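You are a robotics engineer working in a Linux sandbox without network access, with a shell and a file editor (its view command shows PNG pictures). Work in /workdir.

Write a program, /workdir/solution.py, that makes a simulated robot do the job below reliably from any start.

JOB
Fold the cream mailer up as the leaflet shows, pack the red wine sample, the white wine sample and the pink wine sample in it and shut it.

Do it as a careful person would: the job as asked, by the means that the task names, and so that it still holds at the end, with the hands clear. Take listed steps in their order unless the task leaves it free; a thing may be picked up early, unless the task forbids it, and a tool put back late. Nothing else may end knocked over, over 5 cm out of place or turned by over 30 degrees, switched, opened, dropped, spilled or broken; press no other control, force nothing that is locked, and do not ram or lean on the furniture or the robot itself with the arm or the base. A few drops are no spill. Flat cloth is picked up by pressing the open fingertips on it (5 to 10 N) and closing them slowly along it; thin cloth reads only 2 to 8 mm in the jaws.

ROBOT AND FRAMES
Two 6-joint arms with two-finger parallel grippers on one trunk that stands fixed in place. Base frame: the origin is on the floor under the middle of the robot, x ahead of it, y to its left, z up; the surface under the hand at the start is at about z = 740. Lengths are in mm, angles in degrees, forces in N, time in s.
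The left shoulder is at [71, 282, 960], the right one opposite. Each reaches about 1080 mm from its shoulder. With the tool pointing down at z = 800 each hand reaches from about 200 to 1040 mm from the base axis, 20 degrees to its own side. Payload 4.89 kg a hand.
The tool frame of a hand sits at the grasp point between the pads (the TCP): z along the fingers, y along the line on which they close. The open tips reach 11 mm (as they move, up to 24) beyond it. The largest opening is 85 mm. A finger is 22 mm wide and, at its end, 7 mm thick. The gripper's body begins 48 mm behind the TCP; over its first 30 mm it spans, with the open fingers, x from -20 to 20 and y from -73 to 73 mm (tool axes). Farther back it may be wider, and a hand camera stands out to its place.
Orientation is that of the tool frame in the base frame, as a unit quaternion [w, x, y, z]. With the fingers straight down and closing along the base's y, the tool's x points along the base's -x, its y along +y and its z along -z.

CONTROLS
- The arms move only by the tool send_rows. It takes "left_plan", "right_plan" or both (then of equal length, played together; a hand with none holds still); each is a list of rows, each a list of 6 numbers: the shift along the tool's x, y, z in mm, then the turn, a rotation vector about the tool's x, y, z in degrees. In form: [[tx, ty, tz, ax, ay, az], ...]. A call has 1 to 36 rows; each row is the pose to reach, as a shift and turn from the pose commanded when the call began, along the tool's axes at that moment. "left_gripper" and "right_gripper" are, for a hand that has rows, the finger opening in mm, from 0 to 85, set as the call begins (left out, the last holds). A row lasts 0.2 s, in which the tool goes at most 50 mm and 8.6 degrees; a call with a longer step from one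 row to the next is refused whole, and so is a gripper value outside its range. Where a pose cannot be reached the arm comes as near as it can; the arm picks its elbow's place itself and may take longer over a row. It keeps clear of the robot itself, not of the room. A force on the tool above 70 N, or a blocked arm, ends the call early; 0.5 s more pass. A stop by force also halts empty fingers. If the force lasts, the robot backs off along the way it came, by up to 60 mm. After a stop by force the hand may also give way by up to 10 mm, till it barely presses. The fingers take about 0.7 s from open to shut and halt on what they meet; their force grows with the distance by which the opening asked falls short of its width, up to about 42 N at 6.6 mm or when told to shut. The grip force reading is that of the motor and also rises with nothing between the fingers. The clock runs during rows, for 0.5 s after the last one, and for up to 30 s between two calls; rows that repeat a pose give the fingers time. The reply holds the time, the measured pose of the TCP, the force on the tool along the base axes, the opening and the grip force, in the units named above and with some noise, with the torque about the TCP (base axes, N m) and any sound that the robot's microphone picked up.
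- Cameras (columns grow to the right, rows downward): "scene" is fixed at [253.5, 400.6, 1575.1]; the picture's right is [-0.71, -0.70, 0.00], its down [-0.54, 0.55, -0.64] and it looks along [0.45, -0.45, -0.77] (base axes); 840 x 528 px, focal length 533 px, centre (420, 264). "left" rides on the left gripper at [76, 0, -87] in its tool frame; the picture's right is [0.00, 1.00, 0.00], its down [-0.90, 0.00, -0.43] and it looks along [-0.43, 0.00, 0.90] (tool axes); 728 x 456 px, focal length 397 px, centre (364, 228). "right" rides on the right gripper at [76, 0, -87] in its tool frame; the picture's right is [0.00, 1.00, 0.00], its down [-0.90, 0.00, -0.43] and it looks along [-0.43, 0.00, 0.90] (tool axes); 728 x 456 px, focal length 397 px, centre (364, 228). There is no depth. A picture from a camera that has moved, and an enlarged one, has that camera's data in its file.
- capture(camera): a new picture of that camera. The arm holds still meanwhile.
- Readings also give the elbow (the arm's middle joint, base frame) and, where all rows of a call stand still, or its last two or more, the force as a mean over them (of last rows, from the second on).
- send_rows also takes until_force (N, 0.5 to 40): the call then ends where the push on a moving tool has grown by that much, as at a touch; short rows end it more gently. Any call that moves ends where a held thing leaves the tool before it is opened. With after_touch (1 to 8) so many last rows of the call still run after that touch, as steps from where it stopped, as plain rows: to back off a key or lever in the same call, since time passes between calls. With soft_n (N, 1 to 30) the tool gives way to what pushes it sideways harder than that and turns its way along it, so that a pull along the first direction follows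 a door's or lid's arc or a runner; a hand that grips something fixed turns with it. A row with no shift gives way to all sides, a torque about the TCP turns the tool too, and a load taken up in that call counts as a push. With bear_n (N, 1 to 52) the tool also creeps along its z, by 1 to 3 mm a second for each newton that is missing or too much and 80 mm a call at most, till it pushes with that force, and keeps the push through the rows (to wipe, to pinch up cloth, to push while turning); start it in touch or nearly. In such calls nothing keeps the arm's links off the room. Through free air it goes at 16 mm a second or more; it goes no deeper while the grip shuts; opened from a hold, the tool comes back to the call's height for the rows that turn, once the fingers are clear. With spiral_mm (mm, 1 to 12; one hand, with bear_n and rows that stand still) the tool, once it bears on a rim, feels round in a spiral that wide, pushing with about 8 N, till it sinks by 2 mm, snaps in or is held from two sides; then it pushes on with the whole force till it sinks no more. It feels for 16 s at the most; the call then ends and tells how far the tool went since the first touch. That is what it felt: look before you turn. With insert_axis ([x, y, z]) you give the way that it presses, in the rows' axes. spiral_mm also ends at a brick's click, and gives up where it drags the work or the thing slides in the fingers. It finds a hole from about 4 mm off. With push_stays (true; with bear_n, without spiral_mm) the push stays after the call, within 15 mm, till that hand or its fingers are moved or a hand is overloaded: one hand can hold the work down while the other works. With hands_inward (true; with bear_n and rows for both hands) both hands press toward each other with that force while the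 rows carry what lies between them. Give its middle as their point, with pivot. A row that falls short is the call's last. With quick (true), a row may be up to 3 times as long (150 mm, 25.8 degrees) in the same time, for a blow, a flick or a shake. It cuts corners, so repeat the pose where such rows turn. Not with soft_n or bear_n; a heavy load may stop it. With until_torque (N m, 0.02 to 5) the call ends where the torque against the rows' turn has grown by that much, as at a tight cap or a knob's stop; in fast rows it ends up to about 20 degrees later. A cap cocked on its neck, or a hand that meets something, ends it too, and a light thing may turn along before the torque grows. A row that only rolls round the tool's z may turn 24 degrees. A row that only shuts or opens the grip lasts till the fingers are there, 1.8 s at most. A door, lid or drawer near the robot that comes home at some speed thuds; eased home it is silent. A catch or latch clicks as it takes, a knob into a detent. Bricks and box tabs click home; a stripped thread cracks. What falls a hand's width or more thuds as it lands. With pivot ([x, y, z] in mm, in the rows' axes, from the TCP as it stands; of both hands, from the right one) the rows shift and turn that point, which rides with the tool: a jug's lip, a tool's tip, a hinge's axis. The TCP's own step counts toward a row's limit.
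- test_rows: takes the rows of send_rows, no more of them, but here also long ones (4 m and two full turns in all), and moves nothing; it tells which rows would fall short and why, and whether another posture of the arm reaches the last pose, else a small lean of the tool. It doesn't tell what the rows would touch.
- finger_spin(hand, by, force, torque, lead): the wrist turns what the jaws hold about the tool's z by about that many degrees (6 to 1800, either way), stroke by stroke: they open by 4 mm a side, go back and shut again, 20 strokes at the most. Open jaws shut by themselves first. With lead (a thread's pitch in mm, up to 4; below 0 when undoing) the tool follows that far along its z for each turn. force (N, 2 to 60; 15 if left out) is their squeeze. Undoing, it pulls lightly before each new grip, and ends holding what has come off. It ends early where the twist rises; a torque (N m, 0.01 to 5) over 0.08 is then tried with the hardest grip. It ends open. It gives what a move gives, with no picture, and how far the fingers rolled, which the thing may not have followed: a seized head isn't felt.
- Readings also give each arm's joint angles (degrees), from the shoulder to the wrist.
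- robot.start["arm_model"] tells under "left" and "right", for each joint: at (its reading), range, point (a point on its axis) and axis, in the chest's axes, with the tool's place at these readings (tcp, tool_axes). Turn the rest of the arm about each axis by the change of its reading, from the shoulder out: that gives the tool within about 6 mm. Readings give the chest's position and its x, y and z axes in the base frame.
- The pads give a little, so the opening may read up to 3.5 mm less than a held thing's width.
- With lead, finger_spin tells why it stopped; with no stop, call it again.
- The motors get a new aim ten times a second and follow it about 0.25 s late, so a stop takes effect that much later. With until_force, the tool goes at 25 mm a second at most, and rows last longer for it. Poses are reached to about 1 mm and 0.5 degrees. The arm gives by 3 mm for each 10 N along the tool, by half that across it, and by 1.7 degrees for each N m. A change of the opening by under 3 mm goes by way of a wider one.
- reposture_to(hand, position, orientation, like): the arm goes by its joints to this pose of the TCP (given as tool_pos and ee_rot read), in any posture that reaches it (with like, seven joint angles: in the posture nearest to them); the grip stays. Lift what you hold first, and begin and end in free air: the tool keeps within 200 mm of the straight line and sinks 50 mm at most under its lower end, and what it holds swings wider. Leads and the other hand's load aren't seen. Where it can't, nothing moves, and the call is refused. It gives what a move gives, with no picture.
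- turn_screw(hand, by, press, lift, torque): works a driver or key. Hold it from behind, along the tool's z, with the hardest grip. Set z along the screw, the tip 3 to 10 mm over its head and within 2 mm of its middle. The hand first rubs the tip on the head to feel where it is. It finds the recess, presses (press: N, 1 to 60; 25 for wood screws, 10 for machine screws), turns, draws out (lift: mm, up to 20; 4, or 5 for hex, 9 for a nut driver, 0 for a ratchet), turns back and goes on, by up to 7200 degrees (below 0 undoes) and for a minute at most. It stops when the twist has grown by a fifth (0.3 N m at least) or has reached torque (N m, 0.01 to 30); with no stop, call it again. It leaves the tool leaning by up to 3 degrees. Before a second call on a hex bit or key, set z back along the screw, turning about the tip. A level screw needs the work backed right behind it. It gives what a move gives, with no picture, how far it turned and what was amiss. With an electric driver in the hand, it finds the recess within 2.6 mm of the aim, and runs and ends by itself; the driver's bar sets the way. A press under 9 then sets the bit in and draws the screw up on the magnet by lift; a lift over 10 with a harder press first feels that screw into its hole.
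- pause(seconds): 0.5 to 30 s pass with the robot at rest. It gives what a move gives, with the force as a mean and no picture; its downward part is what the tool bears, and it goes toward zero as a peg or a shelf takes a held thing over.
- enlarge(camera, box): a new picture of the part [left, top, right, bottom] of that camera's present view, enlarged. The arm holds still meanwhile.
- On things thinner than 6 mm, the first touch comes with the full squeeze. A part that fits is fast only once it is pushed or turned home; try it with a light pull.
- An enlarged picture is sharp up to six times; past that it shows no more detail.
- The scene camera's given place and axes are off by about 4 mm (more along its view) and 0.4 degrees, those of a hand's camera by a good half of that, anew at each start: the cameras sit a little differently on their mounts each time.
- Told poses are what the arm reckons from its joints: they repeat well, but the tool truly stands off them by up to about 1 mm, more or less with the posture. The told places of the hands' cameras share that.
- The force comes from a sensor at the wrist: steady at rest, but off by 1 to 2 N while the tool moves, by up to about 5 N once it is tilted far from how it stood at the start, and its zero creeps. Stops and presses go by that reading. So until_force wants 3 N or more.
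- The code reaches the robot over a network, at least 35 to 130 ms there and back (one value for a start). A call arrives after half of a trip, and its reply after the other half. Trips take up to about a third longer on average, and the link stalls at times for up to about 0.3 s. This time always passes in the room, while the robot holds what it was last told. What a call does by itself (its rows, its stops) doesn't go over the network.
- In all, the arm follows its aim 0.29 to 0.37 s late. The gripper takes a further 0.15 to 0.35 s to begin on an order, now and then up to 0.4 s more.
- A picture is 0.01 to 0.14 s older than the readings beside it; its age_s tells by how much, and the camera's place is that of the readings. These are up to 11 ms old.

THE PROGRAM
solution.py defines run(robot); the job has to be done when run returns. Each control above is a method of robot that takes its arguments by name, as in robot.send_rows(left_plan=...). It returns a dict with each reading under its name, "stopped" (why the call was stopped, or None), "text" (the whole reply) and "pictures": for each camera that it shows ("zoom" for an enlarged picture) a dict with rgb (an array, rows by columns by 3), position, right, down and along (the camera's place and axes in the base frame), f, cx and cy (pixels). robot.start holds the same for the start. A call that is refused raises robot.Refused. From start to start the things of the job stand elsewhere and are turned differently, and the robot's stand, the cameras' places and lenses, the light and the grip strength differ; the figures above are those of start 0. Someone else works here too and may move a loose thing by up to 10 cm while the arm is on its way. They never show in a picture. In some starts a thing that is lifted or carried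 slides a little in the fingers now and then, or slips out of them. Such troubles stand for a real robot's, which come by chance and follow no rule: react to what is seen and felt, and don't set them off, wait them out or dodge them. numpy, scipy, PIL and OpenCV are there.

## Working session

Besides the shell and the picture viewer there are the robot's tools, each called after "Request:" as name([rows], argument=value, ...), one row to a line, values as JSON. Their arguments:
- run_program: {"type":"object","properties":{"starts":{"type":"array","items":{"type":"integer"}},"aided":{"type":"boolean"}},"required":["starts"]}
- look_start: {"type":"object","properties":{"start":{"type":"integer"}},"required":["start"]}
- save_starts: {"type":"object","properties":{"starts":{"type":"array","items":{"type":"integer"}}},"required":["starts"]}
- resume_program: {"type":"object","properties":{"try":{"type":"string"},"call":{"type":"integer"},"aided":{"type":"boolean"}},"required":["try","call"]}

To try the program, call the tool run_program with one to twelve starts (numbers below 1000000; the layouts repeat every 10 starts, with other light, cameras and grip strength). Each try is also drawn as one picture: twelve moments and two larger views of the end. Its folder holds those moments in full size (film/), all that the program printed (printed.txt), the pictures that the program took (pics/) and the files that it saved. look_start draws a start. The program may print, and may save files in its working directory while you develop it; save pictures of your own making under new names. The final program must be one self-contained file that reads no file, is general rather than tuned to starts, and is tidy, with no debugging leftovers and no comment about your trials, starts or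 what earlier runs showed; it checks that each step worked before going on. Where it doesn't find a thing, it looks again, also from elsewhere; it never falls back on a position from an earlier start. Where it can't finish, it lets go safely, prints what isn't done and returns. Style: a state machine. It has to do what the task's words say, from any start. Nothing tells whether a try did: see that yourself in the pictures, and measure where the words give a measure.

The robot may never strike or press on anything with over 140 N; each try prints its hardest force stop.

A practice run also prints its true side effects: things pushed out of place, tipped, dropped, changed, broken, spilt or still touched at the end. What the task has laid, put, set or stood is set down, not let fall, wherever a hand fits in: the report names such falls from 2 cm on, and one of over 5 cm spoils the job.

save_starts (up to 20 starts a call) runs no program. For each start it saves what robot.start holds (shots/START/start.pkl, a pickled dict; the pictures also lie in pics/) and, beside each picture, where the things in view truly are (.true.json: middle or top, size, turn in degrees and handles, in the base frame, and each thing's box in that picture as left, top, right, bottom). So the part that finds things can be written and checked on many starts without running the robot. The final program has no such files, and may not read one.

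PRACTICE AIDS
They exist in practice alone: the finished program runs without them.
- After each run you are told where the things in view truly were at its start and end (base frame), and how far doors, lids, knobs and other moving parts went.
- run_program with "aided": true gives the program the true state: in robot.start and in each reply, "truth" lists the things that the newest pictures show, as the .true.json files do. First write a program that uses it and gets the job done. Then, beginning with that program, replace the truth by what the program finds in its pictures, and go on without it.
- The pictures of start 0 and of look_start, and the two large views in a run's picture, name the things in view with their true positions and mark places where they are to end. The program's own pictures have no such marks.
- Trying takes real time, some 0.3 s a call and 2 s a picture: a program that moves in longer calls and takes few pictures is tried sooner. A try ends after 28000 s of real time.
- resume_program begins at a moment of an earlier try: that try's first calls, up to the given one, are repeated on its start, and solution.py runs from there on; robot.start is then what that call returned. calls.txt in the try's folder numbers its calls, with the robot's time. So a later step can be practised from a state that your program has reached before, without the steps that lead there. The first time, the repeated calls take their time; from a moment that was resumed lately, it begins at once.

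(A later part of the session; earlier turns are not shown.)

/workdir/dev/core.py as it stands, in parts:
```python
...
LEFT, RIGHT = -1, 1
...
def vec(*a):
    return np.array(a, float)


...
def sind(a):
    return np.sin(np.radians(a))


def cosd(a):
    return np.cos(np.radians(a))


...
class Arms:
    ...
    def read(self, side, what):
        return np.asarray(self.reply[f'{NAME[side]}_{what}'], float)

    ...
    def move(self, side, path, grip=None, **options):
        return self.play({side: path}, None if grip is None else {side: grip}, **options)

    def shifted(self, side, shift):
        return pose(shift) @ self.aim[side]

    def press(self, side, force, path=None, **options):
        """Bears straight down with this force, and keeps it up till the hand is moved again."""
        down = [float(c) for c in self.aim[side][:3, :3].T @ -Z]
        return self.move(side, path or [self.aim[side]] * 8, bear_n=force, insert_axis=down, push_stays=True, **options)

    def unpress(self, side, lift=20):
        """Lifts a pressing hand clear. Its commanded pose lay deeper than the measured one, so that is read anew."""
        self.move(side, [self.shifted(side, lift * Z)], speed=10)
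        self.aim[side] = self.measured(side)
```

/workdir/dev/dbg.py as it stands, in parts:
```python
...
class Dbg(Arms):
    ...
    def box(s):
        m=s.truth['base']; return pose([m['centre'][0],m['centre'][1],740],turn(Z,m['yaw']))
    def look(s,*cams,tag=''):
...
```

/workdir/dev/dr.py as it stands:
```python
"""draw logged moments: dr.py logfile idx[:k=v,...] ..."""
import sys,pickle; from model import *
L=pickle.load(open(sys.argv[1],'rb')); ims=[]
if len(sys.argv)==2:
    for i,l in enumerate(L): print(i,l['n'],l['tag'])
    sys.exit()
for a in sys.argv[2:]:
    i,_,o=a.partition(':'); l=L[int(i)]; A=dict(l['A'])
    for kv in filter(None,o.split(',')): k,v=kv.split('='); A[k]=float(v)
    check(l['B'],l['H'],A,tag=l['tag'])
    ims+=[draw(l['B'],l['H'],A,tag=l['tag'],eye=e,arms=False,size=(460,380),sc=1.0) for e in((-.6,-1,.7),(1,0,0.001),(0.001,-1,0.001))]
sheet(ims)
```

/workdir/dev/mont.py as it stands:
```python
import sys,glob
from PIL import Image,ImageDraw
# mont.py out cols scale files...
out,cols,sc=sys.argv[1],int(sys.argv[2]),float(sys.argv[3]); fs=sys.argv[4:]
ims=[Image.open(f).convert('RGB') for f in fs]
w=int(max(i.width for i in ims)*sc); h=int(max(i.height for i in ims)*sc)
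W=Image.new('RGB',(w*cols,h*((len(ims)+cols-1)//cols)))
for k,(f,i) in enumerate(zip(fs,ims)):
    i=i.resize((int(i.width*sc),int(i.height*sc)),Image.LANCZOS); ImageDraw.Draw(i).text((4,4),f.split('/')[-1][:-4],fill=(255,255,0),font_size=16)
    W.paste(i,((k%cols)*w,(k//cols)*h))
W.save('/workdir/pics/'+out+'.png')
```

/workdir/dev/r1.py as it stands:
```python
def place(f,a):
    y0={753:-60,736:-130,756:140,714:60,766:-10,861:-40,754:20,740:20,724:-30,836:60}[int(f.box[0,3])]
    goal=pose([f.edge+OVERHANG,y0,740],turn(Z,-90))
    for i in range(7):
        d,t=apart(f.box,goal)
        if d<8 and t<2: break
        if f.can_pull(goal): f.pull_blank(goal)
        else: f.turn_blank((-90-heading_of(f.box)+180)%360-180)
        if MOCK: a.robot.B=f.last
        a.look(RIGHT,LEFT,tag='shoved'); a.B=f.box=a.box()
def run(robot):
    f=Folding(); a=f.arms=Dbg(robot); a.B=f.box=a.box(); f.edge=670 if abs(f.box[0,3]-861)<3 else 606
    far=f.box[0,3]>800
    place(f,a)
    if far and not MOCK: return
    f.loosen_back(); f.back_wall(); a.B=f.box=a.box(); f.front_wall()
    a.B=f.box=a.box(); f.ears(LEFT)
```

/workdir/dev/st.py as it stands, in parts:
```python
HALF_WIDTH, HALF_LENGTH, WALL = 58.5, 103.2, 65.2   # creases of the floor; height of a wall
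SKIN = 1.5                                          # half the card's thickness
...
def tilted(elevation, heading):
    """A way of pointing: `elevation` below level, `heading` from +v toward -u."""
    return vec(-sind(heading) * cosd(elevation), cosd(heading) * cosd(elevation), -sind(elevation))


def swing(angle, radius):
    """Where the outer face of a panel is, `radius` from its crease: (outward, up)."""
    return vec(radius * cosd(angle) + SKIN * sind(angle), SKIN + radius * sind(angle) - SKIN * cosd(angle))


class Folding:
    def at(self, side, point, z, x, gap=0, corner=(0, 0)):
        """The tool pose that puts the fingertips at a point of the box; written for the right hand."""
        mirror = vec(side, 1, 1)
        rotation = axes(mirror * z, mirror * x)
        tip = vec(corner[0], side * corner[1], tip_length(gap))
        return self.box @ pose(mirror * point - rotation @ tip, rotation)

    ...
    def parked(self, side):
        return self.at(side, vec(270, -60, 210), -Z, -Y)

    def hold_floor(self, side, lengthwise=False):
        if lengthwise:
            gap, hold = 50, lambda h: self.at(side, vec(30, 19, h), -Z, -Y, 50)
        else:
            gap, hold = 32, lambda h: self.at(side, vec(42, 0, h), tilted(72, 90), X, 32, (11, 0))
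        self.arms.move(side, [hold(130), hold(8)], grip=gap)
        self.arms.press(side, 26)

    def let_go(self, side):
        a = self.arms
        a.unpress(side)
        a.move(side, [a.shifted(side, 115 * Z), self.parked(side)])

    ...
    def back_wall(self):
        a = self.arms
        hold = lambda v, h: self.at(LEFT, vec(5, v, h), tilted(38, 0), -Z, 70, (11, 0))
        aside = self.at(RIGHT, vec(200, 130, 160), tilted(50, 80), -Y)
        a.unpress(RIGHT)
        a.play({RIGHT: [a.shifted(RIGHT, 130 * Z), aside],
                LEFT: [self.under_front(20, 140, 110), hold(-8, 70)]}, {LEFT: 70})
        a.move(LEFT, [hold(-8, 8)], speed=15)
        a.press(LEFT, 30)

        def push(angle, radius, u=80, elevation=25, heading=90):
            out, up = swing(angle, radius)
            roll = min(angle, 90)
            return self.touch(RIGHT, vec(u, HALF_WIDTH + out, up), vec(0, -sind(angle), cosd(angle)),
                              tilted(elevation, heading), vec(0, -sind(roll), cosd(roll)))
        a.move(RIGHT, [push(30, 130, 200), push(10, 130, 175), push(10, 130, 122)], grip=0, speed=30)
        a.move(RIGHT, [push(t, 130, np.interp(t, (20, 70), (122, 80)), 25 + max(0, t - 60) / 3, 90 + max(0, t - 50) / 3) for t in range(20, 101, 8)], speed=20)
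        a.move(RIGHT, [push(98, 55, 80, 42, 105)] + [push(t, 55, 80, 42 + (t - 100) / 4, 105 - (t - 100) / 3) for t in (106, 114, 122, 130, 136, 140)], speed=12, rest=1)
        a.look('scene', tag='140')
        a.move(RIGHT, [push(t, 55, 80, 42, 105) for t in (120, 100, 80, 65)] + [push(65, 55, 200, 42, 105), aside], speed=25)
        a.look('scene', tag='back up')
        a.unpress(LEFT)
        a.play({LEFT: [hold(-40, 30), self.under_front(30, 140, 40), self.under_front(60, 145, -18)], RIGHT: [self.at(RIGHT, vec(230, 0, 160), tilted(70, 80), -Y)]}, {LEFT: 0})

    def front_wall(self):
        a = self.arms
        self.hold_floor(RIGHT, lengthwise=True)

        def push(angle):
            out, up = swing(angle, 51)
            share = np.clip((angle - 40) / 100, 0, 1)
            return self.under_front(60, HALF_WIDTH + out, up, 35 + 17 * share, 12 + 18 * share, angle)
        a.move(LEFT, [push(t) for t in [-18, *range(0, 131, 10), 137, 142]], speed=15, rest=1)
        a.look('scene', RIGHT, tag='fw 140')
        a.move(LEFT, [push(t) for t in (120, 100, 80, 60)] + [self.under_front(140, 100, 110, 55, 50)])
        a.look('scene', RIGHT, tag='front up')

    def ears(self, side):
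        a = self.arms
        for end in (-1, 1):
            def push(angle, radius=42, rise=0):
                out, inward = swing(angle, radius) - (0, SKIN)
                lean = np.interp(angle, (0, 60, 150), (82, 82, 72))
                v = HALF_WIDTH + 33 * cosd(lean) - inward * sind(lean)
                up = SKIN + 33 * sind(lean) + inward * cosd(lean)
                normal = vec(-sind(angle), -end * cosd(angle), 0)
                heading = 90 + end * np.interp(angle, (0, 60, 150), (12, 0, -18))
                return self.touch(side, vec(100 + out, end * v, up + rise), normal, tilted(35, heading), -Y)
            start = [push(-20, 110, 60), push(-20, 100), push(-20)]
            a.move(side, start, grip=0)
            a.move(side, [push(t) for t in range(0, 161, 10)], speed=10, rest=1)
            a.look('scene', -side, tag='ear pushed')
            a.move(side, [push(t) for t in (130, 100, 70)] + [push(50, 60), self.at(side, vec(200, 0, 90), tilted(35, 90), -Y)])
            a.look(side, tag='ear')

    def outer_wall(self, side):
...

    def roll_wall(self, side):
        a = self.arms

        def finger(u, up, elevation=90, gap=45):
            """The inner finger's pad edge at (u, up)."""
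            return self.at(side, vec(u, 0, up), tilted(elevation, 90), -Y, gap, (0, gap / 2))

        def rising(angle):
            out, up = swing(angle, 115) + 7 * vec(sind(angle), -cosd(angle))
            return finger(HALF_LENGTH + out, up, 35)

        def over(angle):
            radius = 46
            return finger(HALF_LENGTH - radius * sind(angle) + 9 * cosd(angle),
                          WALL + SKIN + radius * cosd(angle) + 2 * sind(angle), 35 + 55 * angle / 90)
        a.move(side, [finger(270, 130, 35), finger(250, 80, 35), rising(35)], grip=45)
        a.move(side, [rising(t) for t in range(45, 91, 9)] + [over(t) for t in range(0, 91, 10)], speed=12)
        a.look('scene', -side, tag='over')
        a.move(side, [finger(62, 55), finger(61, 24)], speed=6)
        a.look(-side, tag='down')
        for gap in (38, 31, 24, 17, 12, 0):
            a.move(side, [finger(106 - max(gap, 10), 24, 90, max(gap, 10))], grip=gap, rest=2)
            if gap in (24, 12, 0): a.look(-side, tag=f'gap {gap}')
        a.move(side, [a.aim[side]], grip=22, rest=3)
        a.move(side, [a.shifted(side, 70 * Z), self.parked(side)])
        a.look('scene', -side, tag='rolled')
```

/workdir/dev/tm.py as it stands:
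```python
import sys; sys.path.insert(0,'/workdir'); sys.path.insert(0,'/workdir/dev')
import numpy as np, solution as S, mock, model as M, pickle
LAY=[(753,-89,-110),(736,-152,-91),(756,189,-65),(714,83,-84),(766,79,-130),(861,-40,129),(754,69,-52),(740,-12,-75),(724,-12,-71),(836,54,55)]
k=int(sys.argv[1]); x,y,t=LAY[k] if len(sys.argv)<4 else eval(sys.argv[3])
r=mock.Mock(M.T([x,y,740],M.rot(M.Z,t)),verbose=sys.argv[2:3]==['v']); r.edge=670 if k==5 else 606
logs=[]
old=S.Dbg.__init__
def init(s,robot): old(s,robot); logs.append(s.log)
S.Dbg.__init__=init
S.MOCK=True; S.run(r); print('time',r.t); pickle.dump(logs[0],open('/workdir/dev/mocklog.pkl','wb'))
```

Request:
run_program(starts=[9,3], aided=true)

```text
start 9: the program ran to its end; ended at 54 s after 31 calls; force stops 0; side effects: none; picture: runs/017_start9/film.png
truly, at the start (base frame, mm): cream mailer middle [836.0, 54.0, 741.0], turned 55.0 degrees; red wine sample middle [878.0, 386.0, 748.0], turned 83.0 degrees; cream mailer inside top [832.0, 56.0, 743.0], turned 55.0 degrees; white wine sample middle [773.0, 548.0, 748.0], turned 139.0 degrees; pink wine sample middle [780.0, -266.0, 748.0], turned 85.0 degrees; cream mailer tuck flap middle [617.0, 206.0, 741.0], turned to -0.0 degrees (shut 90.0, open 0.0); cream mailer right lid wing middle [753.0, 253.0, 741.0], turned to 0.0 degrees (shut 90.0, open 0.0); cream mailer lid middle [687.0, 157.0, 741.0], turned to -0.0 degrees (shut 90.0, open 0.0); cream mailer right back ear middle [834.0, 209.0, 741.0], turned to 0.0 degrees (shut 90.0, open 0.0); cream mailer back wall middle [761.0, 106.0, 741.0], turned to -0.0 degrees (shut 90.0, open 0.0); cream mailer left lid wing middle [621.0, 62.0, 741.0], turned to 0.0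 degrees (shut 90.0, open 0.0); cream mailer left inner wall middle [718.0, -116.0, 741.0], turned to 0.0 degrees (shut 90.0, open 0.0); cream mailer left back ear middle [690.0, 2.0, 741.0], turned to 0.0 degrees (shut 90.0, open 0.0); cream mailer left wall top middle [738.0, -87.0, 741.0], turned to 0.0 degrees (shut 90.0, open 0.0); cream mailer left outer wall middle [758.0, -58.0, 741.0], turned to -0.0 degrees (shut 90.0, open 0.0); cream mailer right outer wall middle [913.0, 166.0, 741.0], turned to -0.0 degrees (shut 90.0, open 0.0)
truly, at the end (base frame, mm): cream mailer middle [637.0, 62.0, 742.0], turned -90.0 degrees; red wine sample middle [878.0, 386.0, 748.0], turned 83.0 degrees; cream mailer inside top [641.0, 62.0, 743.0], turned -90.0 degrees; white wine sample middle [773.0, 548.0, 748.0], turned 139.0 degrees; pink wine sample middle [780.0, -266.0, 748.0], turned 85.0 degrees; cream mailer left back ear middle [727.0, 188.0, 742.0], turned to 0.0 degrees (shut 90.0, open 0.0); cream mailer right back ear middle [726.0, -64.0, 742.0], turned to 0.1 degrees (shut 90.0, open 0.0); cream mailer left wall top middle [637.0, 234.0, 742.0], turned to 0.0 degrees (shut 90.0, open 0.0); cream mailer right wall top middle [636.0, -109.0, 742.0], turned to 0.1 degrees (shut 90.0, open 0.0); cream mailer left outer wall middle [637.0, 198.0, 742.0], turned to -0.0 degrees (shut 90.0, open 0.0); cream mailer right outer wall middle [636.0, -74.0, 742.0], turned to -0.0 degrees (shut 90.0, open 0.0); cream mailer right inner wall middle [636.0, -145.0, 742.0], turned to 0.0 degrees (shut 90.0, open 0.0); cream mailer left inner wall middle [637.0, 270.0, 742.0], turned to 0.0 degrees (shut 90.0, open 0.0); cream mailer left lid wing middle [818.0, 178.0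, 742.0], turned to 0.1 degrees (shut 90.0, open 0.0); cream mailer right lid wing middle [817.0, -54.0, 742.0], turned to 0.1 degrees (shut 90.0, open 0.0); cream mailer back wall middle [728.0, 62.0, 742.0], turned to -0.0 degrees (shut 90.0, open 0.0)
truly, parts that move: cream mailer tuck flap turns from 90 (shut) to 0 (open) degrees: -0 at the start, -0 to -0 on the way, 0 at the end; cream mailer right lid wing turns from 90 (shut) to 0 (open) degrees: 0 at the start, 0 to 0.1 on the way, 0.1 at the end; cream mailer lid turns from 90 (shut) to 0 (open) degrees: -0 at the start, -0 to -0 on the way, -0 at the end; cream mailer right back ear turns from 90 (shut) to 0 (open) degrees: 0 at the start, 0 to 0.1 on the way, 0.1 at the end; cream mailer back wall turns from 90 (shut) to 0 (open) degrees: -0 at the start, -0 to -0 on the way, -0 at the end; cream mailer left lid wing turns from 90 (shut) to 0 (open) degrees: 0 at the start, 0 to 0.1 on the way, 0.1 at the end; cream mailer left inner wall turns from 90 (shut) to 0 (open) degrees: 0 at the start, 0 to 0 on the way, 0 at the end; cream mailer left back ear turns from 90 (shut) to 0 (open) degrees: 0 at the start, 0 to 0.1 on the way, 0 at the end
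in row 6 (left hand): the force on the tool changed by as much as was asked; the commanded pose now lies on the row's line, as far along as th"]
#12 t=27.0 (53) | l[172.  205.3  -0.3] F[-2.1  4.6  2.5] g0.0 | r[ 3.  49.2  2.9] F[ 1.7 -3.6 14.8] g0.0 
#13 t=28.1 (56) | l[172.4 203.7  -0.2] F[-0.4  2.1  2.7] g0.0 | r[ 0.9 50.1 13.5] F[ 0.5 -0.4 -0.4] g0.0 
#14 t=29.6 (58) | l[170.3 212.5 128.7] F[ 0.1 -0.1 -0.3] g0.0 | r[  0.1  50.6 134.2] F[ 0.3 -0.9 -1. ] g0.0 
#16 LOOK shoved bw=0 fw=0 lbe=0 lfe=0 lid=-0 llw=0 low=0 lwt=-0 rbe=0 row=0 tf=0 ([761.0, 74.0, 741.0], -65.0, 0)
turn -1 [-149.  192.    0.] 8 8
#17 t=33.3 (64) | l[-165.5  192.3    6.5] F[-0.1  0.3  0.2] g0.0 | r[-0.2 50.3 11.7] F[0.2 0.5 0.2] g0.0 
#18 t=35.6 (68) | l[-165.7  192.1    6.6] F[-0.4  0.4 -0.3] g0.0 | r[ 0.2 50.8  2.9] F[ 0.8 -1.8 13.7] g0.0 
#19 t=37.3 (71) | l[-165.8  192.2   -0. ] F[-0.  -0.1 -0.1] g0.0 | r[ 0.2 50.8  2.9] F[ 0.6 -1.1 14. ] g0.0 ["stopped in row 6 (left hand): the force on the tool changed by as much as was asked; the commanded pose now lies on the row's line, as far along as th"]
#20 t=39.8 (78) | l[-82.8 244.6  -0.3] F[-5.1  0.2  2.7] g0.0 | r[ 1.3 51.6  2.9] F[ 3.4 -2.1 14.4] g0.0 
#21 t=40.9 (81) | l[-81.7 245.   -0.1] F[-2.6  0.1  3.3] g0.0 | r[-0.  50.1 13.6] F[ 0.9  0.7 -0.6] g0.0 
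#22 t=42.4 (82) | l[-87.6 248.8 128.2] F[-0.4  0.1 -0.8] g0.0 | r[ -0.1  50.2 134.1] F[ 0.4  0.7 -0.6] g0.0 
#24 LOOK shoved bw=0 fw=0 lbe=0 lid=-0 llw=0 low=0 rbe=0 rlw=0 row=0 rwt=-0 tf=0 ([760.0, 87.0, 741.0], -87.0, 0)
#25 t=44.7 (87) | l[-169.    78.3    5.8] F[ 0.   0.3 -0.2] g0.0 | r[168.1  78.7   6.8] F[0.5 0.7 0.1] g0.0 
#26 t=46.4 (88) | l[-168.8   78.2   -0.2] F[0.  0.1 0.6] g0.0 | r[168.6  78.7   6.6] F[0.3 0.6 0.4] g0.0 ["stopped in row 5 (left hand): the force on the tool changed by as much as was asked; the commanded pose now lies on the row's line, as far along as th"]
#27 t=48.1 (91) | l[-168.8   78.2   -0.2] F[ 0.1  0.2 -0.2] g0.0 | r[168.8  78.6  -0.5] F[ 0.5 -0.   0.9] g0.0 ["stopped in row 6 (right hand): the force on the tool changed by as much as was asked; the commanded pose now lies on the row's line, as far along as t"]
#28 t=52.5 (102) | l[-138.3  -44.6   -0.2] F[-1.   0.5  0.4] g0.0 | r[186.3 -62.2  -0.3] F[0.4 2.2 3.3] g0.0 
#29 t=54.2 (105) | l[-142.9  -39.5  129.9] F[-0.  -0.1 -0.4] g0.0 | r[191.9 -57.7 130.2] F[ 0.5  0.6 -0.3] g0.0 
#31 LOOK shoved bw=-0 lbe=0 liw=0 llw=0 low=-0 lwt=0 rbe=0 riw=0 rlw=0 row=-0 rwt=0 ([637.0, 62.0, 742.0], -90.0, 0)

start 3: the program ran to its end; ended at 92 s after 46 calls; force stops 0; side effects: club box is still touched; picture: runs/017_start3/film.png
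truly, at the start (base frame, mm): cream mailer middle [714.0, 83.0, 741.0], turned -84.0 degrees; red wine sample middle [801.0, 374.0, 748.0], turned -155.0 degrees; cream mailer inside top [718.0, 84.0, 743.0], turned -84.0 degrees; white wine sample middle [1004.0, 289.0, 748.0], turned -152.0 degrees; pink wine sample middle [980.0, -104.0, 748.0], turned -32.0 degrees; cream mailer left front ear middle [611.0, 198.0, 741.0], turned to -0.0 degrees (shut 90.0, open 0.0); cream mailer left inner wall middle [691.0, 289.0, 741.0], turned to 0.0 degrees (shut 90.0, open 0.0); cream mailer left wall top middle [695.0, 254.0, 741.0], turned to 0.0 degrees (shut 90.0, open 0.0); cream mailer left outer wall middle [699.0, 218.0, 741.0], turned to -0.0 degrees (shut 90.0, open 0.0); cream mailer right front ear middle [639.0, -52.0, 741.0], turned to -0.0 degrees (shut 90.0, open 0.0); cream mailer right inner wall middle [737.0, -123.0, 741.0], turned to 0.0 degrees (shut 90.0, open 0.0); cream mailer right wall top middle [734.0, -88.0, 741.0], turned to 0.0 degrees (shut 90.0, open 0.0); cream mailer front wall middle [624.0, 73.0, 741.0], turned to 0.0 degrees (shut 90.0, open 0.0); cream mailer left back ear middle [789.0, 218.0, 741.0], turned to 0.0 degrees (shut 90.0, open 0.0); cream mailer right outer wall middle [730.0, -52.0, 741.0], turned to -0.0 degrees (shut 90.0, open 0.0); cream mailer right back ear middle [818.0, -32.0, 741.0], turned to 0.0 degrees (shut 90.0, open 0.0)
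truly, at the end (base frame, mm): cream mailer middle [638.0, 79.0, 741.0], turned -81.0 degrees; red wine sample middle [801.0, 374.0, 748.0], turned -155.0 degrees; cream mailer inside top [642.0, 80.0, 743.0], turned -81.0 degrees; white wine sample middle [1004.0, 289.0, 748.0], turned -152.0 degrees; pink wine sample middle [980.0, -104.0, 748.0], turned -32.0 degrees; cream mailer back wall middle [713.0, 90.0, 769.0], turned to 58.6 degrees (shut 90.0, open 0.0); cream mailer front wall middle [565.0, 68.0, 770.0], turned to 62.6 degrees (shut 90.0, open 0.0); cream mailer left inner wall middle [607.0, 284.0, 742.0], turned to -0.0 degrees (shut 90.0, open 0.0); cream mailer right outer wall middle [658.0, -56.0, 741.0], turned to 0.0 degrees (shut 90.0, open 0.0); cream mailer left wall top middle [612.0, 249.0, 742.0], turned to 0.9 degrees (shut 90.0, open 0.0); cream mailer right back ear middle [731.0, -34.0, 768.0], turned to 0.5 degrees (shut 90.0, open 0.0); cream mailer left outer wall middle [617.0, 213.0, 742.0], turned to 0.0 degrees (shut 90.0, open 0.0); cream mailer right front ear middle [584.0, -57.0, 769.0], turned to -1.1 degrees (shut 90.0, open 0.0); cream mailer left back ear middle [674.0, 191.0, 781.0], turned to 78.7 degrees (shut 90.0, open 0.0); cream mailer lid middle [769.0, 99.0, 837.0], turned to -13.6 degrees (shut 90.0, open 0.0); cream mailer left front ear middle [573.0, 173.0, 781.0], turned to 83.2 degrees (shut 90.0, open 0.0)
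truly, parts that move: cream mailer left front ear turns from 90 (shut) to 0 (open) degrees: -0 at the start, -3 to 154.6 on the way, 83.2 at the end; cream mailer left inner wall turns from 90 (shut) to 0 (open) degrees: 0 at the start, 0 to 0 on the way, -0 at the end; cream mailer left wall top turns from 90 (shut) to 0 (open) degrees: 0 at the start, 0 to 0.9 on the way, 0.9 at the end; cream mailer left outer wall turns from 90 (shut) to 0 (open) degrees: -0 at the start, -0 to 2.6 on the way, 0 at the end; cream mailer right front ear turns from 90 (shut) to 0 (open) degrees: -0 at the start, -3 to -0 on the way, -1.1 at the end; cream mailer right inner wall turns from 90 (shut) to 0 (open) degrees: 0 at the start, 0 to 0 on the way, -0 at the end; cream mailer right wall top turns from 90 (shut) to 0 (open) degrees: 0 at the start, -0.1 to 0.2 on the way, 0.2 at the end; cream mailer front wall turns from 90 (shut) to 0 (open) degrees: 0 at the start, 0 to 136.1 on the way, 62.6 at the end
 0)
#22 t=50.7 (91) | l[-5.  -3.7 10.3] F[-5.1 -5.1 31. ] g74.1 | r[199.8 130.4 159. ] F[-1.1  0.4  0.8] g0.0 
#23 LOOK back up bw=68 fw=1 lbe=-1 lfe=-0 lid=-14 low=0 rbe=0 rfe=-0 rlw=4 row=0 rwt=0 ([635.0, 79.0, 741.0], -81.0, 0)
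#24 t=52.2 (95) | l[-4.2 -4.5 16.1] F[-0.8 -1.1 -0.6] g83.7 | r[199.4 130.8 158.3] F[-1.2  0.4  0.5] g0.0 ['stopped in row 2 (left hand): the held thing left the tool; the commanded pose is now the measured one']
#25 t=53.4 (96) | l[-3.3 -0.4 31.1] F[-1.1 -1.2 -1.4] g70.4 | r[199.5 130.8 158.3] F[-0.9  0.   0.8] g0.0 
#26 t=56.8 (99) | l[ -61.3 -151.8  -27.5] F[-0.6 -1.1 -0.7] g0.0 | r[229.7   0.9 159.6] F[-0.6  0.6  0.3] g0.0 
#27 t=59.4 (103) | l[ -67.1 -141.2  -27.3] F[-1.2 -0.8 -1. ] g0.0 | r[28.8 18.6  7.5] F[-0.4  0.3 -0.2] g50.5 
#28 t=61.7 (107) | l[ -67.  -141.4  -27. ] F[-1.1 -0.8 -0.8] g0.0 | r[28.7 18.5  2.4] F[ 0.5 -5.8 26. ] g52.4 
#29 t=66.5 (119) | l[-54.1 -22.8  36.9] F[-2.1 -6.   1.2] g0.0 | r[28.7 19.7  2.3] F[ 0.2 -2.7 25. ] g52.1 
#31 LOOK fw 140 bw=68 fw=136 lbe=-1 lfe=-3 lid=-14 low=0 lwt=1 rbe=0 rfe=-3 rlw=4 row=0 rwt=0 ([638.0, 79.0, 741.0], -81.0, 0)
#32 t=69.6 (128) | l[-147.3 -107.2  103.3] F[-1.3 -1.  -0.1] g0.0 | r[28.6 19.7  2.4] F[-0.1 -3.2 25.3] g52.4 
#34 LOOK front up bw=68 fw=70 lbe=-1 lfe=-1 lid=-14 low=0 lwt=1 rbe=0 rfe=-1 rlw=4 row=0 ([638.0, 79.0, 741.0], -81.0, 0)
#35 t=74.2 (141) | l[-136.1  -90.3   34.1] F[-1.6 -1.1  0.8] g0.0 | r[27.9 16.8  2.3] F[ 1.  -2.5 24.9] g52.1 
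#36 t=79.6 (153) | l[-61.8 -42.9  31.7] F[-2.1  0.2  1.5] g0.0 | r[27.9 16.9  2.3] F[ 0.6 -2.4 25. ] g52.1 
#38 LOOK ear pushed bw=68 fw=63 lbe=-1 lfe=155 lid=-14 liw=-0 low=0 lwt=1 rbe=0 rfe=-1 row=0 ([638.0, 79.0, 741.0], -81.0, 0)
#39 t=82.1 (161) | l[-200.4   -0.8   89.5] F[-1.3 -0.5  0.2] g0.0 | r[28.2 16.9  2.3] F[ 0.5 -3.3 24.9] g52.1 
#40 LOOK ear bw=68 fw=63 lbe=-1 lfe=83 lid=-14 liw=-0 low=0 lwt=1 rbe=0 rfe=-1 row=0 ([638.0, 79.0, 741.0], -81.0, 0)
#41 t=84.4 (168) | l[-135.4   88.5   33.5] F[-1.5 -0.4  1.3] g0.0 | r[27.9 16.9  2.3] F[ 0.3 -1.7 24.5] g52.1 
#42 t=89.0 (178) | l[-61.8  42.8  32.2] F[-2.2 -1.6  0.9] g0.0 | r[28.2 16.9  2.3] F[ 0.3 -3.7 26.8] g52.4 
#44 LOOK ear pushed bw=59 fw=63 lbe=151 lfe=83 lid=-14 llw=0 low=0 lwt=1 rbe=0 rfe=-1 row=0 ([638.0, 79.0, 741.0], -81.0, 0)
#45 t=91.4 (186) | l[-200.1   -0.9   89.2] F[-1.1 -0.4  0.3] g0.0 | r[27.9 17.   2.3] F[ 0.8 -2.8 26.5] g52.4 
#46 LOOK ear bw=59 fw=63 lbe=79 lfe=83 lid=-14 liw=-0 low=0 lwt=1 rbe=0 rfe=-1 row=0 ([638.0, 79.0, 741.0], -81.0, 0)
```

```bash
cd /workdir; cut -c1-230 runs/017_start3/printed.txt | sed -n 6,24p; cut -c1-200 runs/017_start9/printed.txt | head -14; python3 dev/mont.py m 3 0.7 $(ls runs/017_start3/pics/*.png | grep -v 000_ | tail -12)
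```

```text
#7 LOOK shoved bw=-0 lbe=0 liw=0 llw=0 low=-0 lwt=0 rbe=0 riw=0 rlw=0 row=0 rwt=0 ([637.0, 62.0, 742.0], -90.0, 0)
#8 t=13.8 (23) | l[ -35.6 -151.4  -26.4] F[-0.9 -0.8 -1. ] g0.0 | r[15.  83.4  7.5] F[ 0.3 -0.  -0.3] g80.3 
#9 t=16.2 (27) | l[ -35.7 -151.4  -26.6] F[-1.  -0.8 -1.2] g0.0 | r[14.3 83.8  2.4] F[ 1.7 -8.3 26.3] g84.3 
#10 t=20.4 (35) | l[-31.8 -33.4 134.4] F[-0.7 -3.4 -4.2] g0.0 | r[14.2 85.5  2.5] F[ 2.  -2.5 25.3] g84.0 
#11 t=22.3 (40) | l[ -35.5 -151.4   11.5] F[-0.7 -0.7 -1.2] g0.0 | r[14.3 85.4  2.3] F[ 2.  -3.1 25.9] g84.0 
#12 t=23.8 (42) | l[ -35.4 -150.8   11.1] F[-1.2 -1.  -1.2] g0.0 | r[15.1 84.1  7.4] F[ 0.   0.1 -0.2] g79.0 ['stopped in row 2 (right hand): the held thing left the tool; the commanded pose is now the measured one']
#13 t=24.9 (43) | l[ -35.4 -150.8   11.1] F[-0.9 -1.2 -1.3] g0.0 | r[14.5 83.9 20.5] F[-0.1  0.3 -0.2] g80.3 
#14 t=27.7 (45) | l[-4.3 -0.7 79.2] F[-0.6 -1.3 -1. ] g70.4 | r[206.5 128.1 169.3] F[-1.3  0.3  0.6] g80.3 
#15 t=29.4 (47) | l[-4.5 -0.8 16.1] F[-0.4 -1.3 -0.9] g70.4 | r[206.6 128.3 169. ] F[-1.4  0.2  0.4] g80.3 
#16 t=32.5 (51) | l[-3.9 -0.8 11. ] F[-1.9  1.9 31.6] g72.5 | r[206.7 127.7 169.5] F[-0.8  0.2  1.1] g80.3 
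#17 t=36.2 (58) | l[-3.9 -0.6 11. ] F[-3.2  0.6 29.8] g71.9 | r[125.7 188.9  13.4] F[-1.2  0.8  1.2] g0.0 
#18 t=40.4 (68) | l[-8.4 -4.5 18. ] F[-14.5  -7.8  32. ] g76.3 | r[ 87.1  53.9 135.9] F[26.7 11.2  6.6] g0.0 
#19 t=41.9 (71) | l[-5.2 -3.  10.5] F[-4.2 -5.4 21.2] g73.2 | r[ 75.3  53.4 105.3] F[-1.5  1.1  1.2] g0.0 ['stopped in row 5 (left hand): the held thing left the tool; the commanded pose is now the measured one']
#20 t=45.7 (80) | l[-5.1 -3.8 10.2] F[-5.6 -5.4 30.5] g74.1 | r[77.1 30.8 45. ] F[5.3 9.7 4.8] g0.0 
#21 LOOK 140 bw=141 fw=1 lbe=-12 lid=-13 llw=0 low=0 rbe=-10 riw=-0 rlw=5 row=0 rwt=0 ([635.0, 79.0, 741.0], -81.0, 0)
#22 t=50.7 (91) | l[-5.  -3.7 10.3] F[-5.1 -5.1 31. ] g74.1 | r[199.8 130.4 159. ] F[-1.1  0.4  0.8] g0.0 
#23 LOOK back up bw=68 fw=1 lbe=-1 lfe=-0 lid=-14 low=0 rbe=0 rfe=-0 rlw=4 row=0 rwt=0 ([635.0, 79.0, 741.0], -81.0, 0)
#24 t=52.2 (95) | l[-4.2 -4.5 16.1] F[-0.8 -1.1 -0.6] g83.7 | r[199.4 130.8 158.3] F[-1.2  0.4  0.5] g0.0 ['stopped in row 2 (left hand): the held thing left the tool; the commanded pose is now the measured one']
#25 t=53.4 (96) | l[-3.3 -0.4 31.1] F[-1.1 -1.2 -1.4] g70.4 | r[199.5 130.8 158.3] F[-0.9  0.   0.8] g0.0 
turn 1 [-115. -121.    0.] 22 38
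#1 t=3.1 (4) | l[ 0.  50.6 10.6] F[-0.3 -0.2  0.4] g0.0 | r[-114.2 -138.7    6.2] F[ 0.2 -0.7  0.5] g0.0 
#2 t=5.4 (8) | l[ 0.4 50.1  3.3] F[-2.6  4.4 14.9] g0.0 | r[-114.6 -138.     6.6] F[-0.4 -0.1 -0.2] g0.0 
#3 t=7.3 (12) | l[ 0.5 50.   3.3] F[-2.2  4.1 14.5] g0.0 | r[-114.9 -137.4   -0.4] F[-0.  -0.6  0.3] g0.0 ["stopped in row 6 (right hand): the force on the tool changed by as much as was asked; the co
#4 t=12.6 (25) | l[ 2.6 50.   2.8] F[ 1.4  4.  13.4] g0.0 | r[-190.8  139.6   -0.4] F[-1.3 -1.6  3. ] g0.0 
#5 t=13.7 (28) | l[-0.4 50.1 16.2] F[-0.6  0.2  0. ] g0.0 | r[-190.8  139.5   -0.4] F[-1.7 -0.7  3.2] g0.0 
#6 t=15.2 (29) | l[  0.4  50.4 134.3] F[-0.8 -0.6  0. ] g0.0 | r[-198.8  138.9  129.5] F[ 0.  -0.2 -0.2] g0.0 
#8 LOOK shoved bw=0 fw=0 lbe=0 lfe=0 lid=-0 liw=-0 low=0 lwt=-0 rbe=0 row=0 rwt=-0 ([794.0, 60.0, 741.0], 3.0, 0)
turn -1 [-88.5 258.    0. ] 20 25
#9 t=18.0 (35) | l[-109.6  257.9    6.4] F[-0.3  0.3  0. ] g0.0 | r[ 1.5 50.  10.7] F[ 0.4 -0.6 -0.6] g0.0 
#10 t=20.3 (39) | l[-110.8  258.1    6.8] F[0.2 0.1 0.2] g0.0 | r[ 1.6 50.2  2.8] F[-0.9 -1.7 14.7] g0.0 
#11 t=22.1 (42) | l[-111.   258.1   -0.3] F[0.  0.4 0.1] g0.0 | r[ 1.6 50.2  2.8] F[-0.9 -1.6 14.2] g0.0 ["stopped in row 6 (left hand): the force on the tool changed by as much as was asked; the comm
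#12 t=27.0 (53) | l[172.  205.3  -0.3] F[-2.1  4.6  2.5] g0.0 | r[ 3.  49.2  2.9] F[ 1.7 -3.6 14.8] g0.0 
#13 t=28.1 (56) | l[172.4 203.7  -0.2] F[-0.4  2.1  2.7] g0.0 | r[ 0.9 50.1 13.5] F[ 0.5 -0.4 -0.4] g0.0 
```

View /workdir/pics/m.png

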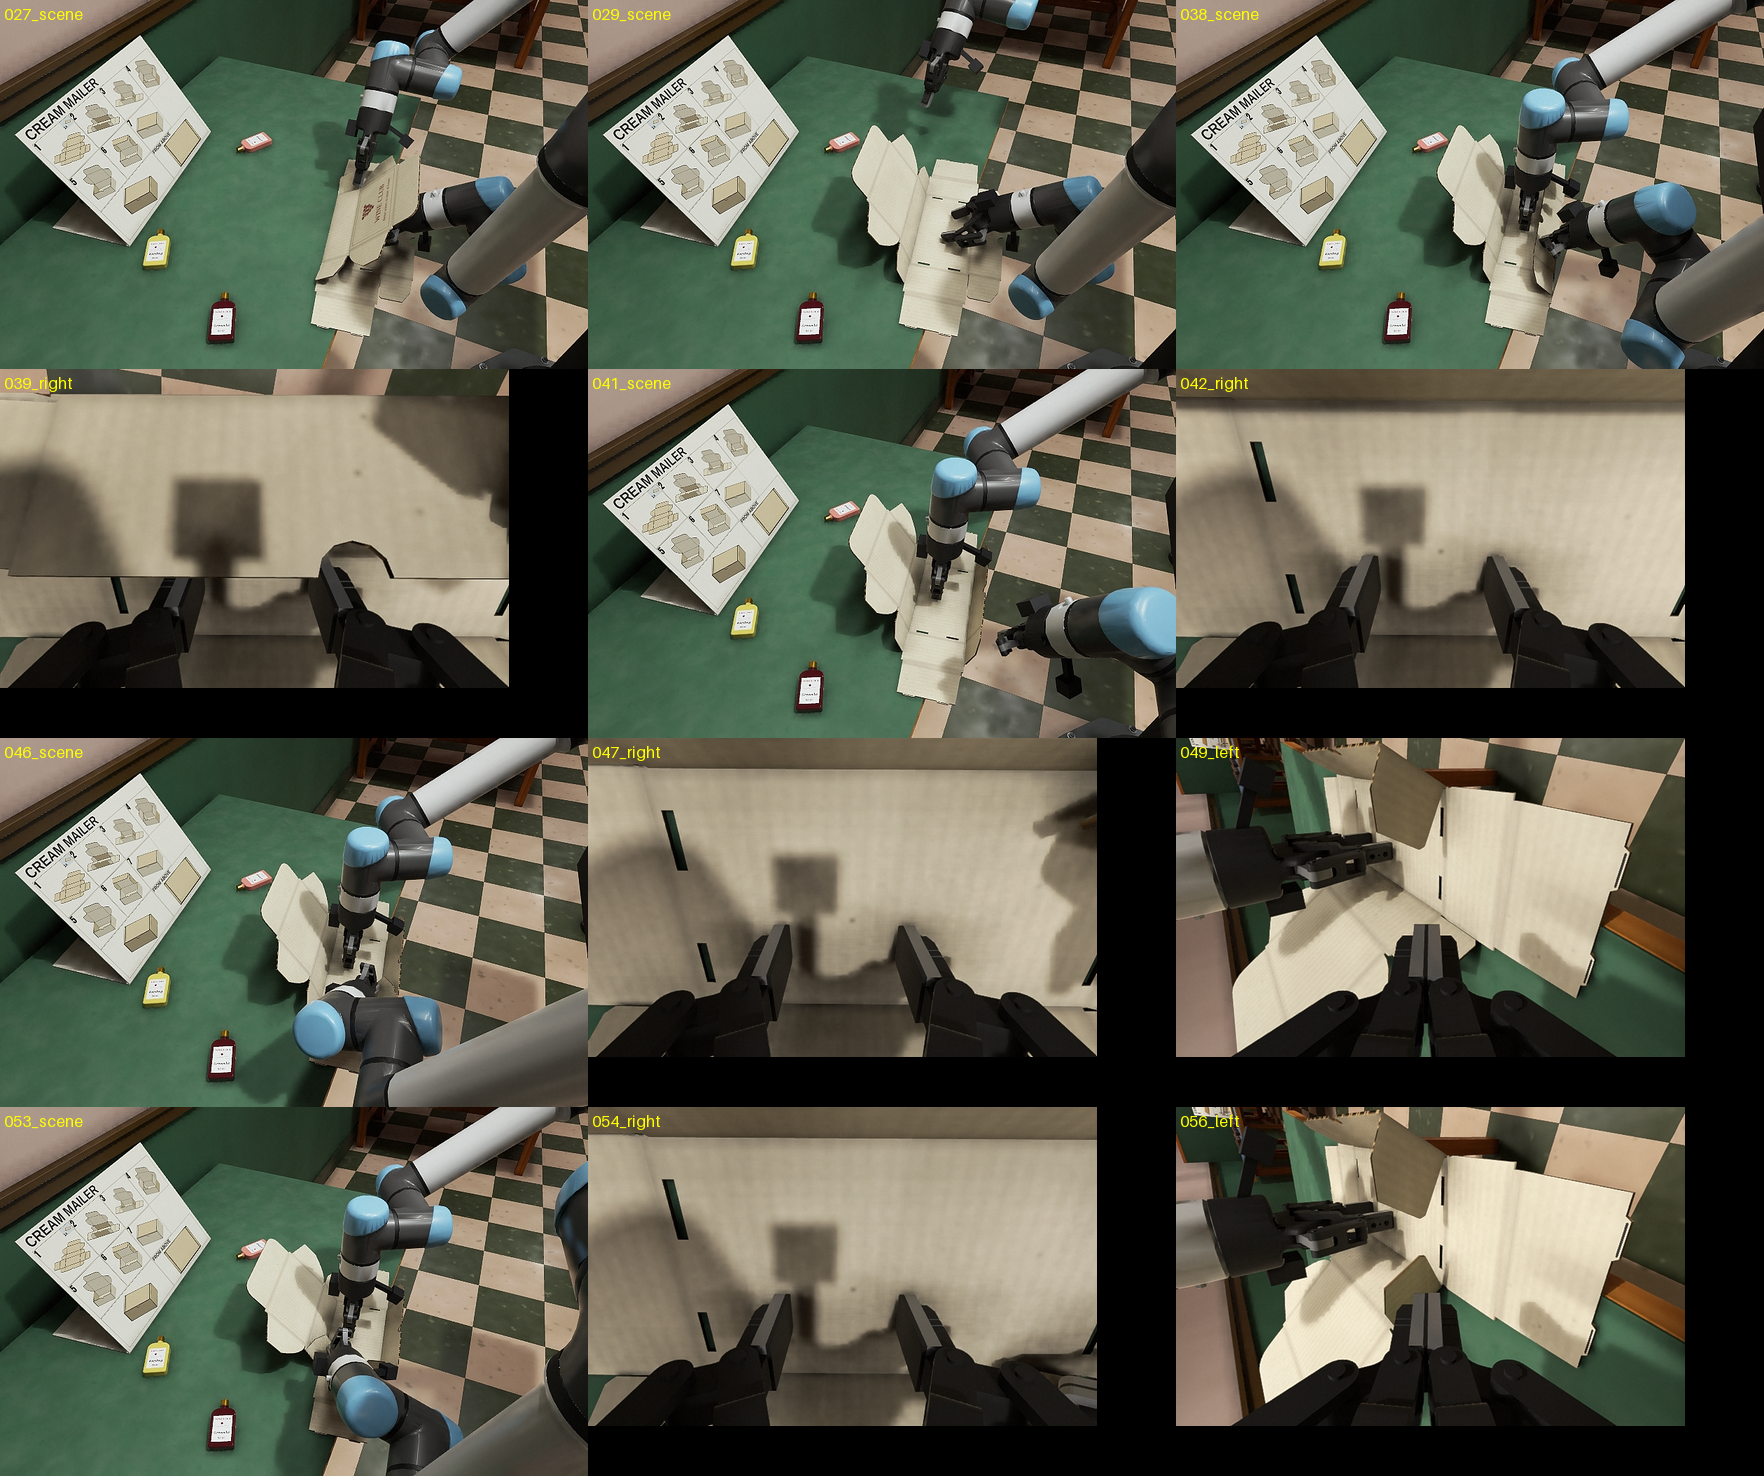

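```bash
cd /workdir/dev; python3 - <<'E'
s=open('st.py').read()
s=s.replace("""[push(t, 130, np.interp(t, (20, 70), (122, 80)), 25 + max(0, t - 60) / 3, 90 + max(0, t - 50) / 3) for t in range(20, 101, 8)], speed=20)""",
"""[push(t, 130, 122, 25 + max(0, t - 50) / 3, 90 + max(0, t - 40) / 3) for t in range(20, 101, 8)] + [push(100, 130, 80, 42, 110)], speed=20)""")
s=s.replace("""            def push(angle, radius=42, rise=0):
                out, inward = swing(angle, radius) - (0, SKIN)
                lean = np.interp(angle, (0, 60, 150), (82, 82, 72))
                v = HALF_WIDTH + 33 * cosd(lean) - inward * sind(lean)
                up = SKIN + 33 * sind(lean) + inward * cosd(lean)
""","""            def push(angle, radius=43, rise=0):
                out, inward = swing(angle, radius) - (0, SKIN)
                lean, height = 68, np.interp(angle, (0, 90), (33, 21))
                v = HALF_WIDTH + height * cosd(lean) - inward * sind(lean)
                up = SKIN + height * sind(lean) + inward * cosd(lean)
""")
s=s.replace("            a.look('scene', -side, tag='ear pushed')\n","").replace("            a.look(side, tag='ear')\n","        a.look(side, tag='ears')\n")
s=s.replace("        a.look('scene', RIGHT, tag='fw 140')\n","").replace("a.look('scene', RIGHT, tag='front up')","a.look('scene', tag='front up')")
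s=s.replace("    def roll_wall(",'''    def stand_walls(self, side):
        """Bears on the top edges of two ears and draws them together: that stands the front and back walls upright."""
        a = self.arms
        over = lambda height: self.at(side, vec(104, 0, height), -Z, X, 84)
        a.move(side, [over(140), over(76)], grip=84)
        a.press(side, 24)
        a.look('scene', side, tag='on ears')
        for gap in (73, 62, 51, 40, 29, 18, 8):
            a.press(side, 24, [a.aim[side]] * 5, grip=gap)
            if gap in (51, 8): a.look('scene', side, tag=f'ears {gap}')

    def roll_wall(''')
open('st.py','w').write(s)
s=open('r1.py').read()
s+='''    f.let_go(RIGHT); a.move(LEFT,[f.parked(LEFT)]); a.look('scene'); a.B=f.box=a.box()
    f.hold_floor(LEFT); f.ears(RIGHT); f.outer_wall(RIGHT); a.move(RIGHT,[f.at(RIGHT,vec(260,-90,150),tilted(55,20),-Y),f.parked(RIGHT)])
    f.let_go(LEFT); a.look('scene'); a.B=f.box=a.box()
    f.hold_floor(RIGHT); f.outer_wall(LEFT); a.move(LEFT,[f.at(LEFT,vec(260,-90,150),tilted(55,20),-Y),f.parked(LEFT)])
    a.unpress(RIGHT); a.move(RIGHT,[a.shifted(RIGHT,115*Z)]); a.look('scene',RIGHT); a.B=f.box=a.box()
    f.stand_walls(RIGHT)
'''
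open('r1.py','w').write(s)
E
./mk.sh core.py dbg.py st.py r1.py; python3 tm.py 3 | cut -c1-150; python3 dr.py mocklog.pkl
```

```text
#7 LOOK shoved  ([np.float64(636.0), np.float64(60.0), np.float64(740.0)], np.float64(-89.99999999999999), 0)
#19 LOOK 140  ([np.float64(636.0), np.float64(60.0), np.float64(740.0)], np.float64(-89.99999999999999), 0)
#21 LOOK back up  ([np.float64(636.0), np.float64(60.0), np.float64(740.0)], np.float64(-89.99999999999999), 0)
#28 LOOK front up  ([np.float64(636.0), np.float64(60.0), np.float64(740.0)], np.float64(-89.99999999999999), 0)
#35 LOOK ears  ([np.float64(636.0), np.float64(60.0), np.float64(740.0)], np.float64(-89.99999999999999), 0)
#39 LOOK   ([np.float64(636.0), np.float64(60.0), np.float64(740.0)], np.float64(-89.99999999999999), 0)
#48 LOOK ears  ([np.float64(636.0), np.float64(60.0), np.float64(740.0)], np.float64(-89.99999999999999), 0)
#52 LOOK outer pushed  ([np.float64(636.0), np.float64(60.0), np.float64(740.0)], np.float64(-89.99999999999999), 0)
#55 LOOK outer  ([np.float64(636.0), np.float64(60.0), np.float64(740.0)], np.float64(-89.99999999999999), 0)
#59 LOOK   ([np.float64(636.0), np.float64(60.0), np.float64(740.0)], np.float64(-89.99999999999999), 0)
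#62 t=131 left 10rows D=429 q5=72 q6=13 dq=21 gg=210 aa=242 tab=291 arm=999 q3=146 <<<<
#65 LOOK outer pushed  ([np.float64(636.0), np.float64(60.0), np.float64(740.0)], np.float64(-89.99999999999999), 0)
#68 LOOK outer  ([np.float64(636.0), np.float64(60.0), np.float64(740.0)], np.float64(-89.99999999999999), 0)
#69 t=139 left 9rows D=480 q5=71 q6=11 dq=20 gg=226 aa=257 tab=304 arm=333 q3=150 <<<<
#73 LOOK   ([np.float64(636.0), np.float64(60.0), np.float64(740.0)], np.float64(-89.99999999999999), 0)
#77 LOOK on ears  ([np.float64(636.0), np.float64(60.0), np.float64(740.0)], np.float64(-89.99999999999999), 0)
#82 LOOK ears 51  ([np.float64(636.0), np.float64(60.0), np.float64(740.0)], np.float64(-89.99999999999999), 0)
#88 LOOK ears 8  ([np.float64(636.0), np.float64(60.0), np.float64(740.0)], np.float64(-89.99999999999999), 0)
time 156.39999999999986
0 7 shoved
1 19 140
2 21 back up
3 28 front up
4 35 ears
5 39 
6 48 ears
7 52 outer pushed
8 55 outer
9 59 
10 65 outer pushed
11 68 outer
12 73 
13 77 on ears
14 82 ears 51
15 88 ears 8
```

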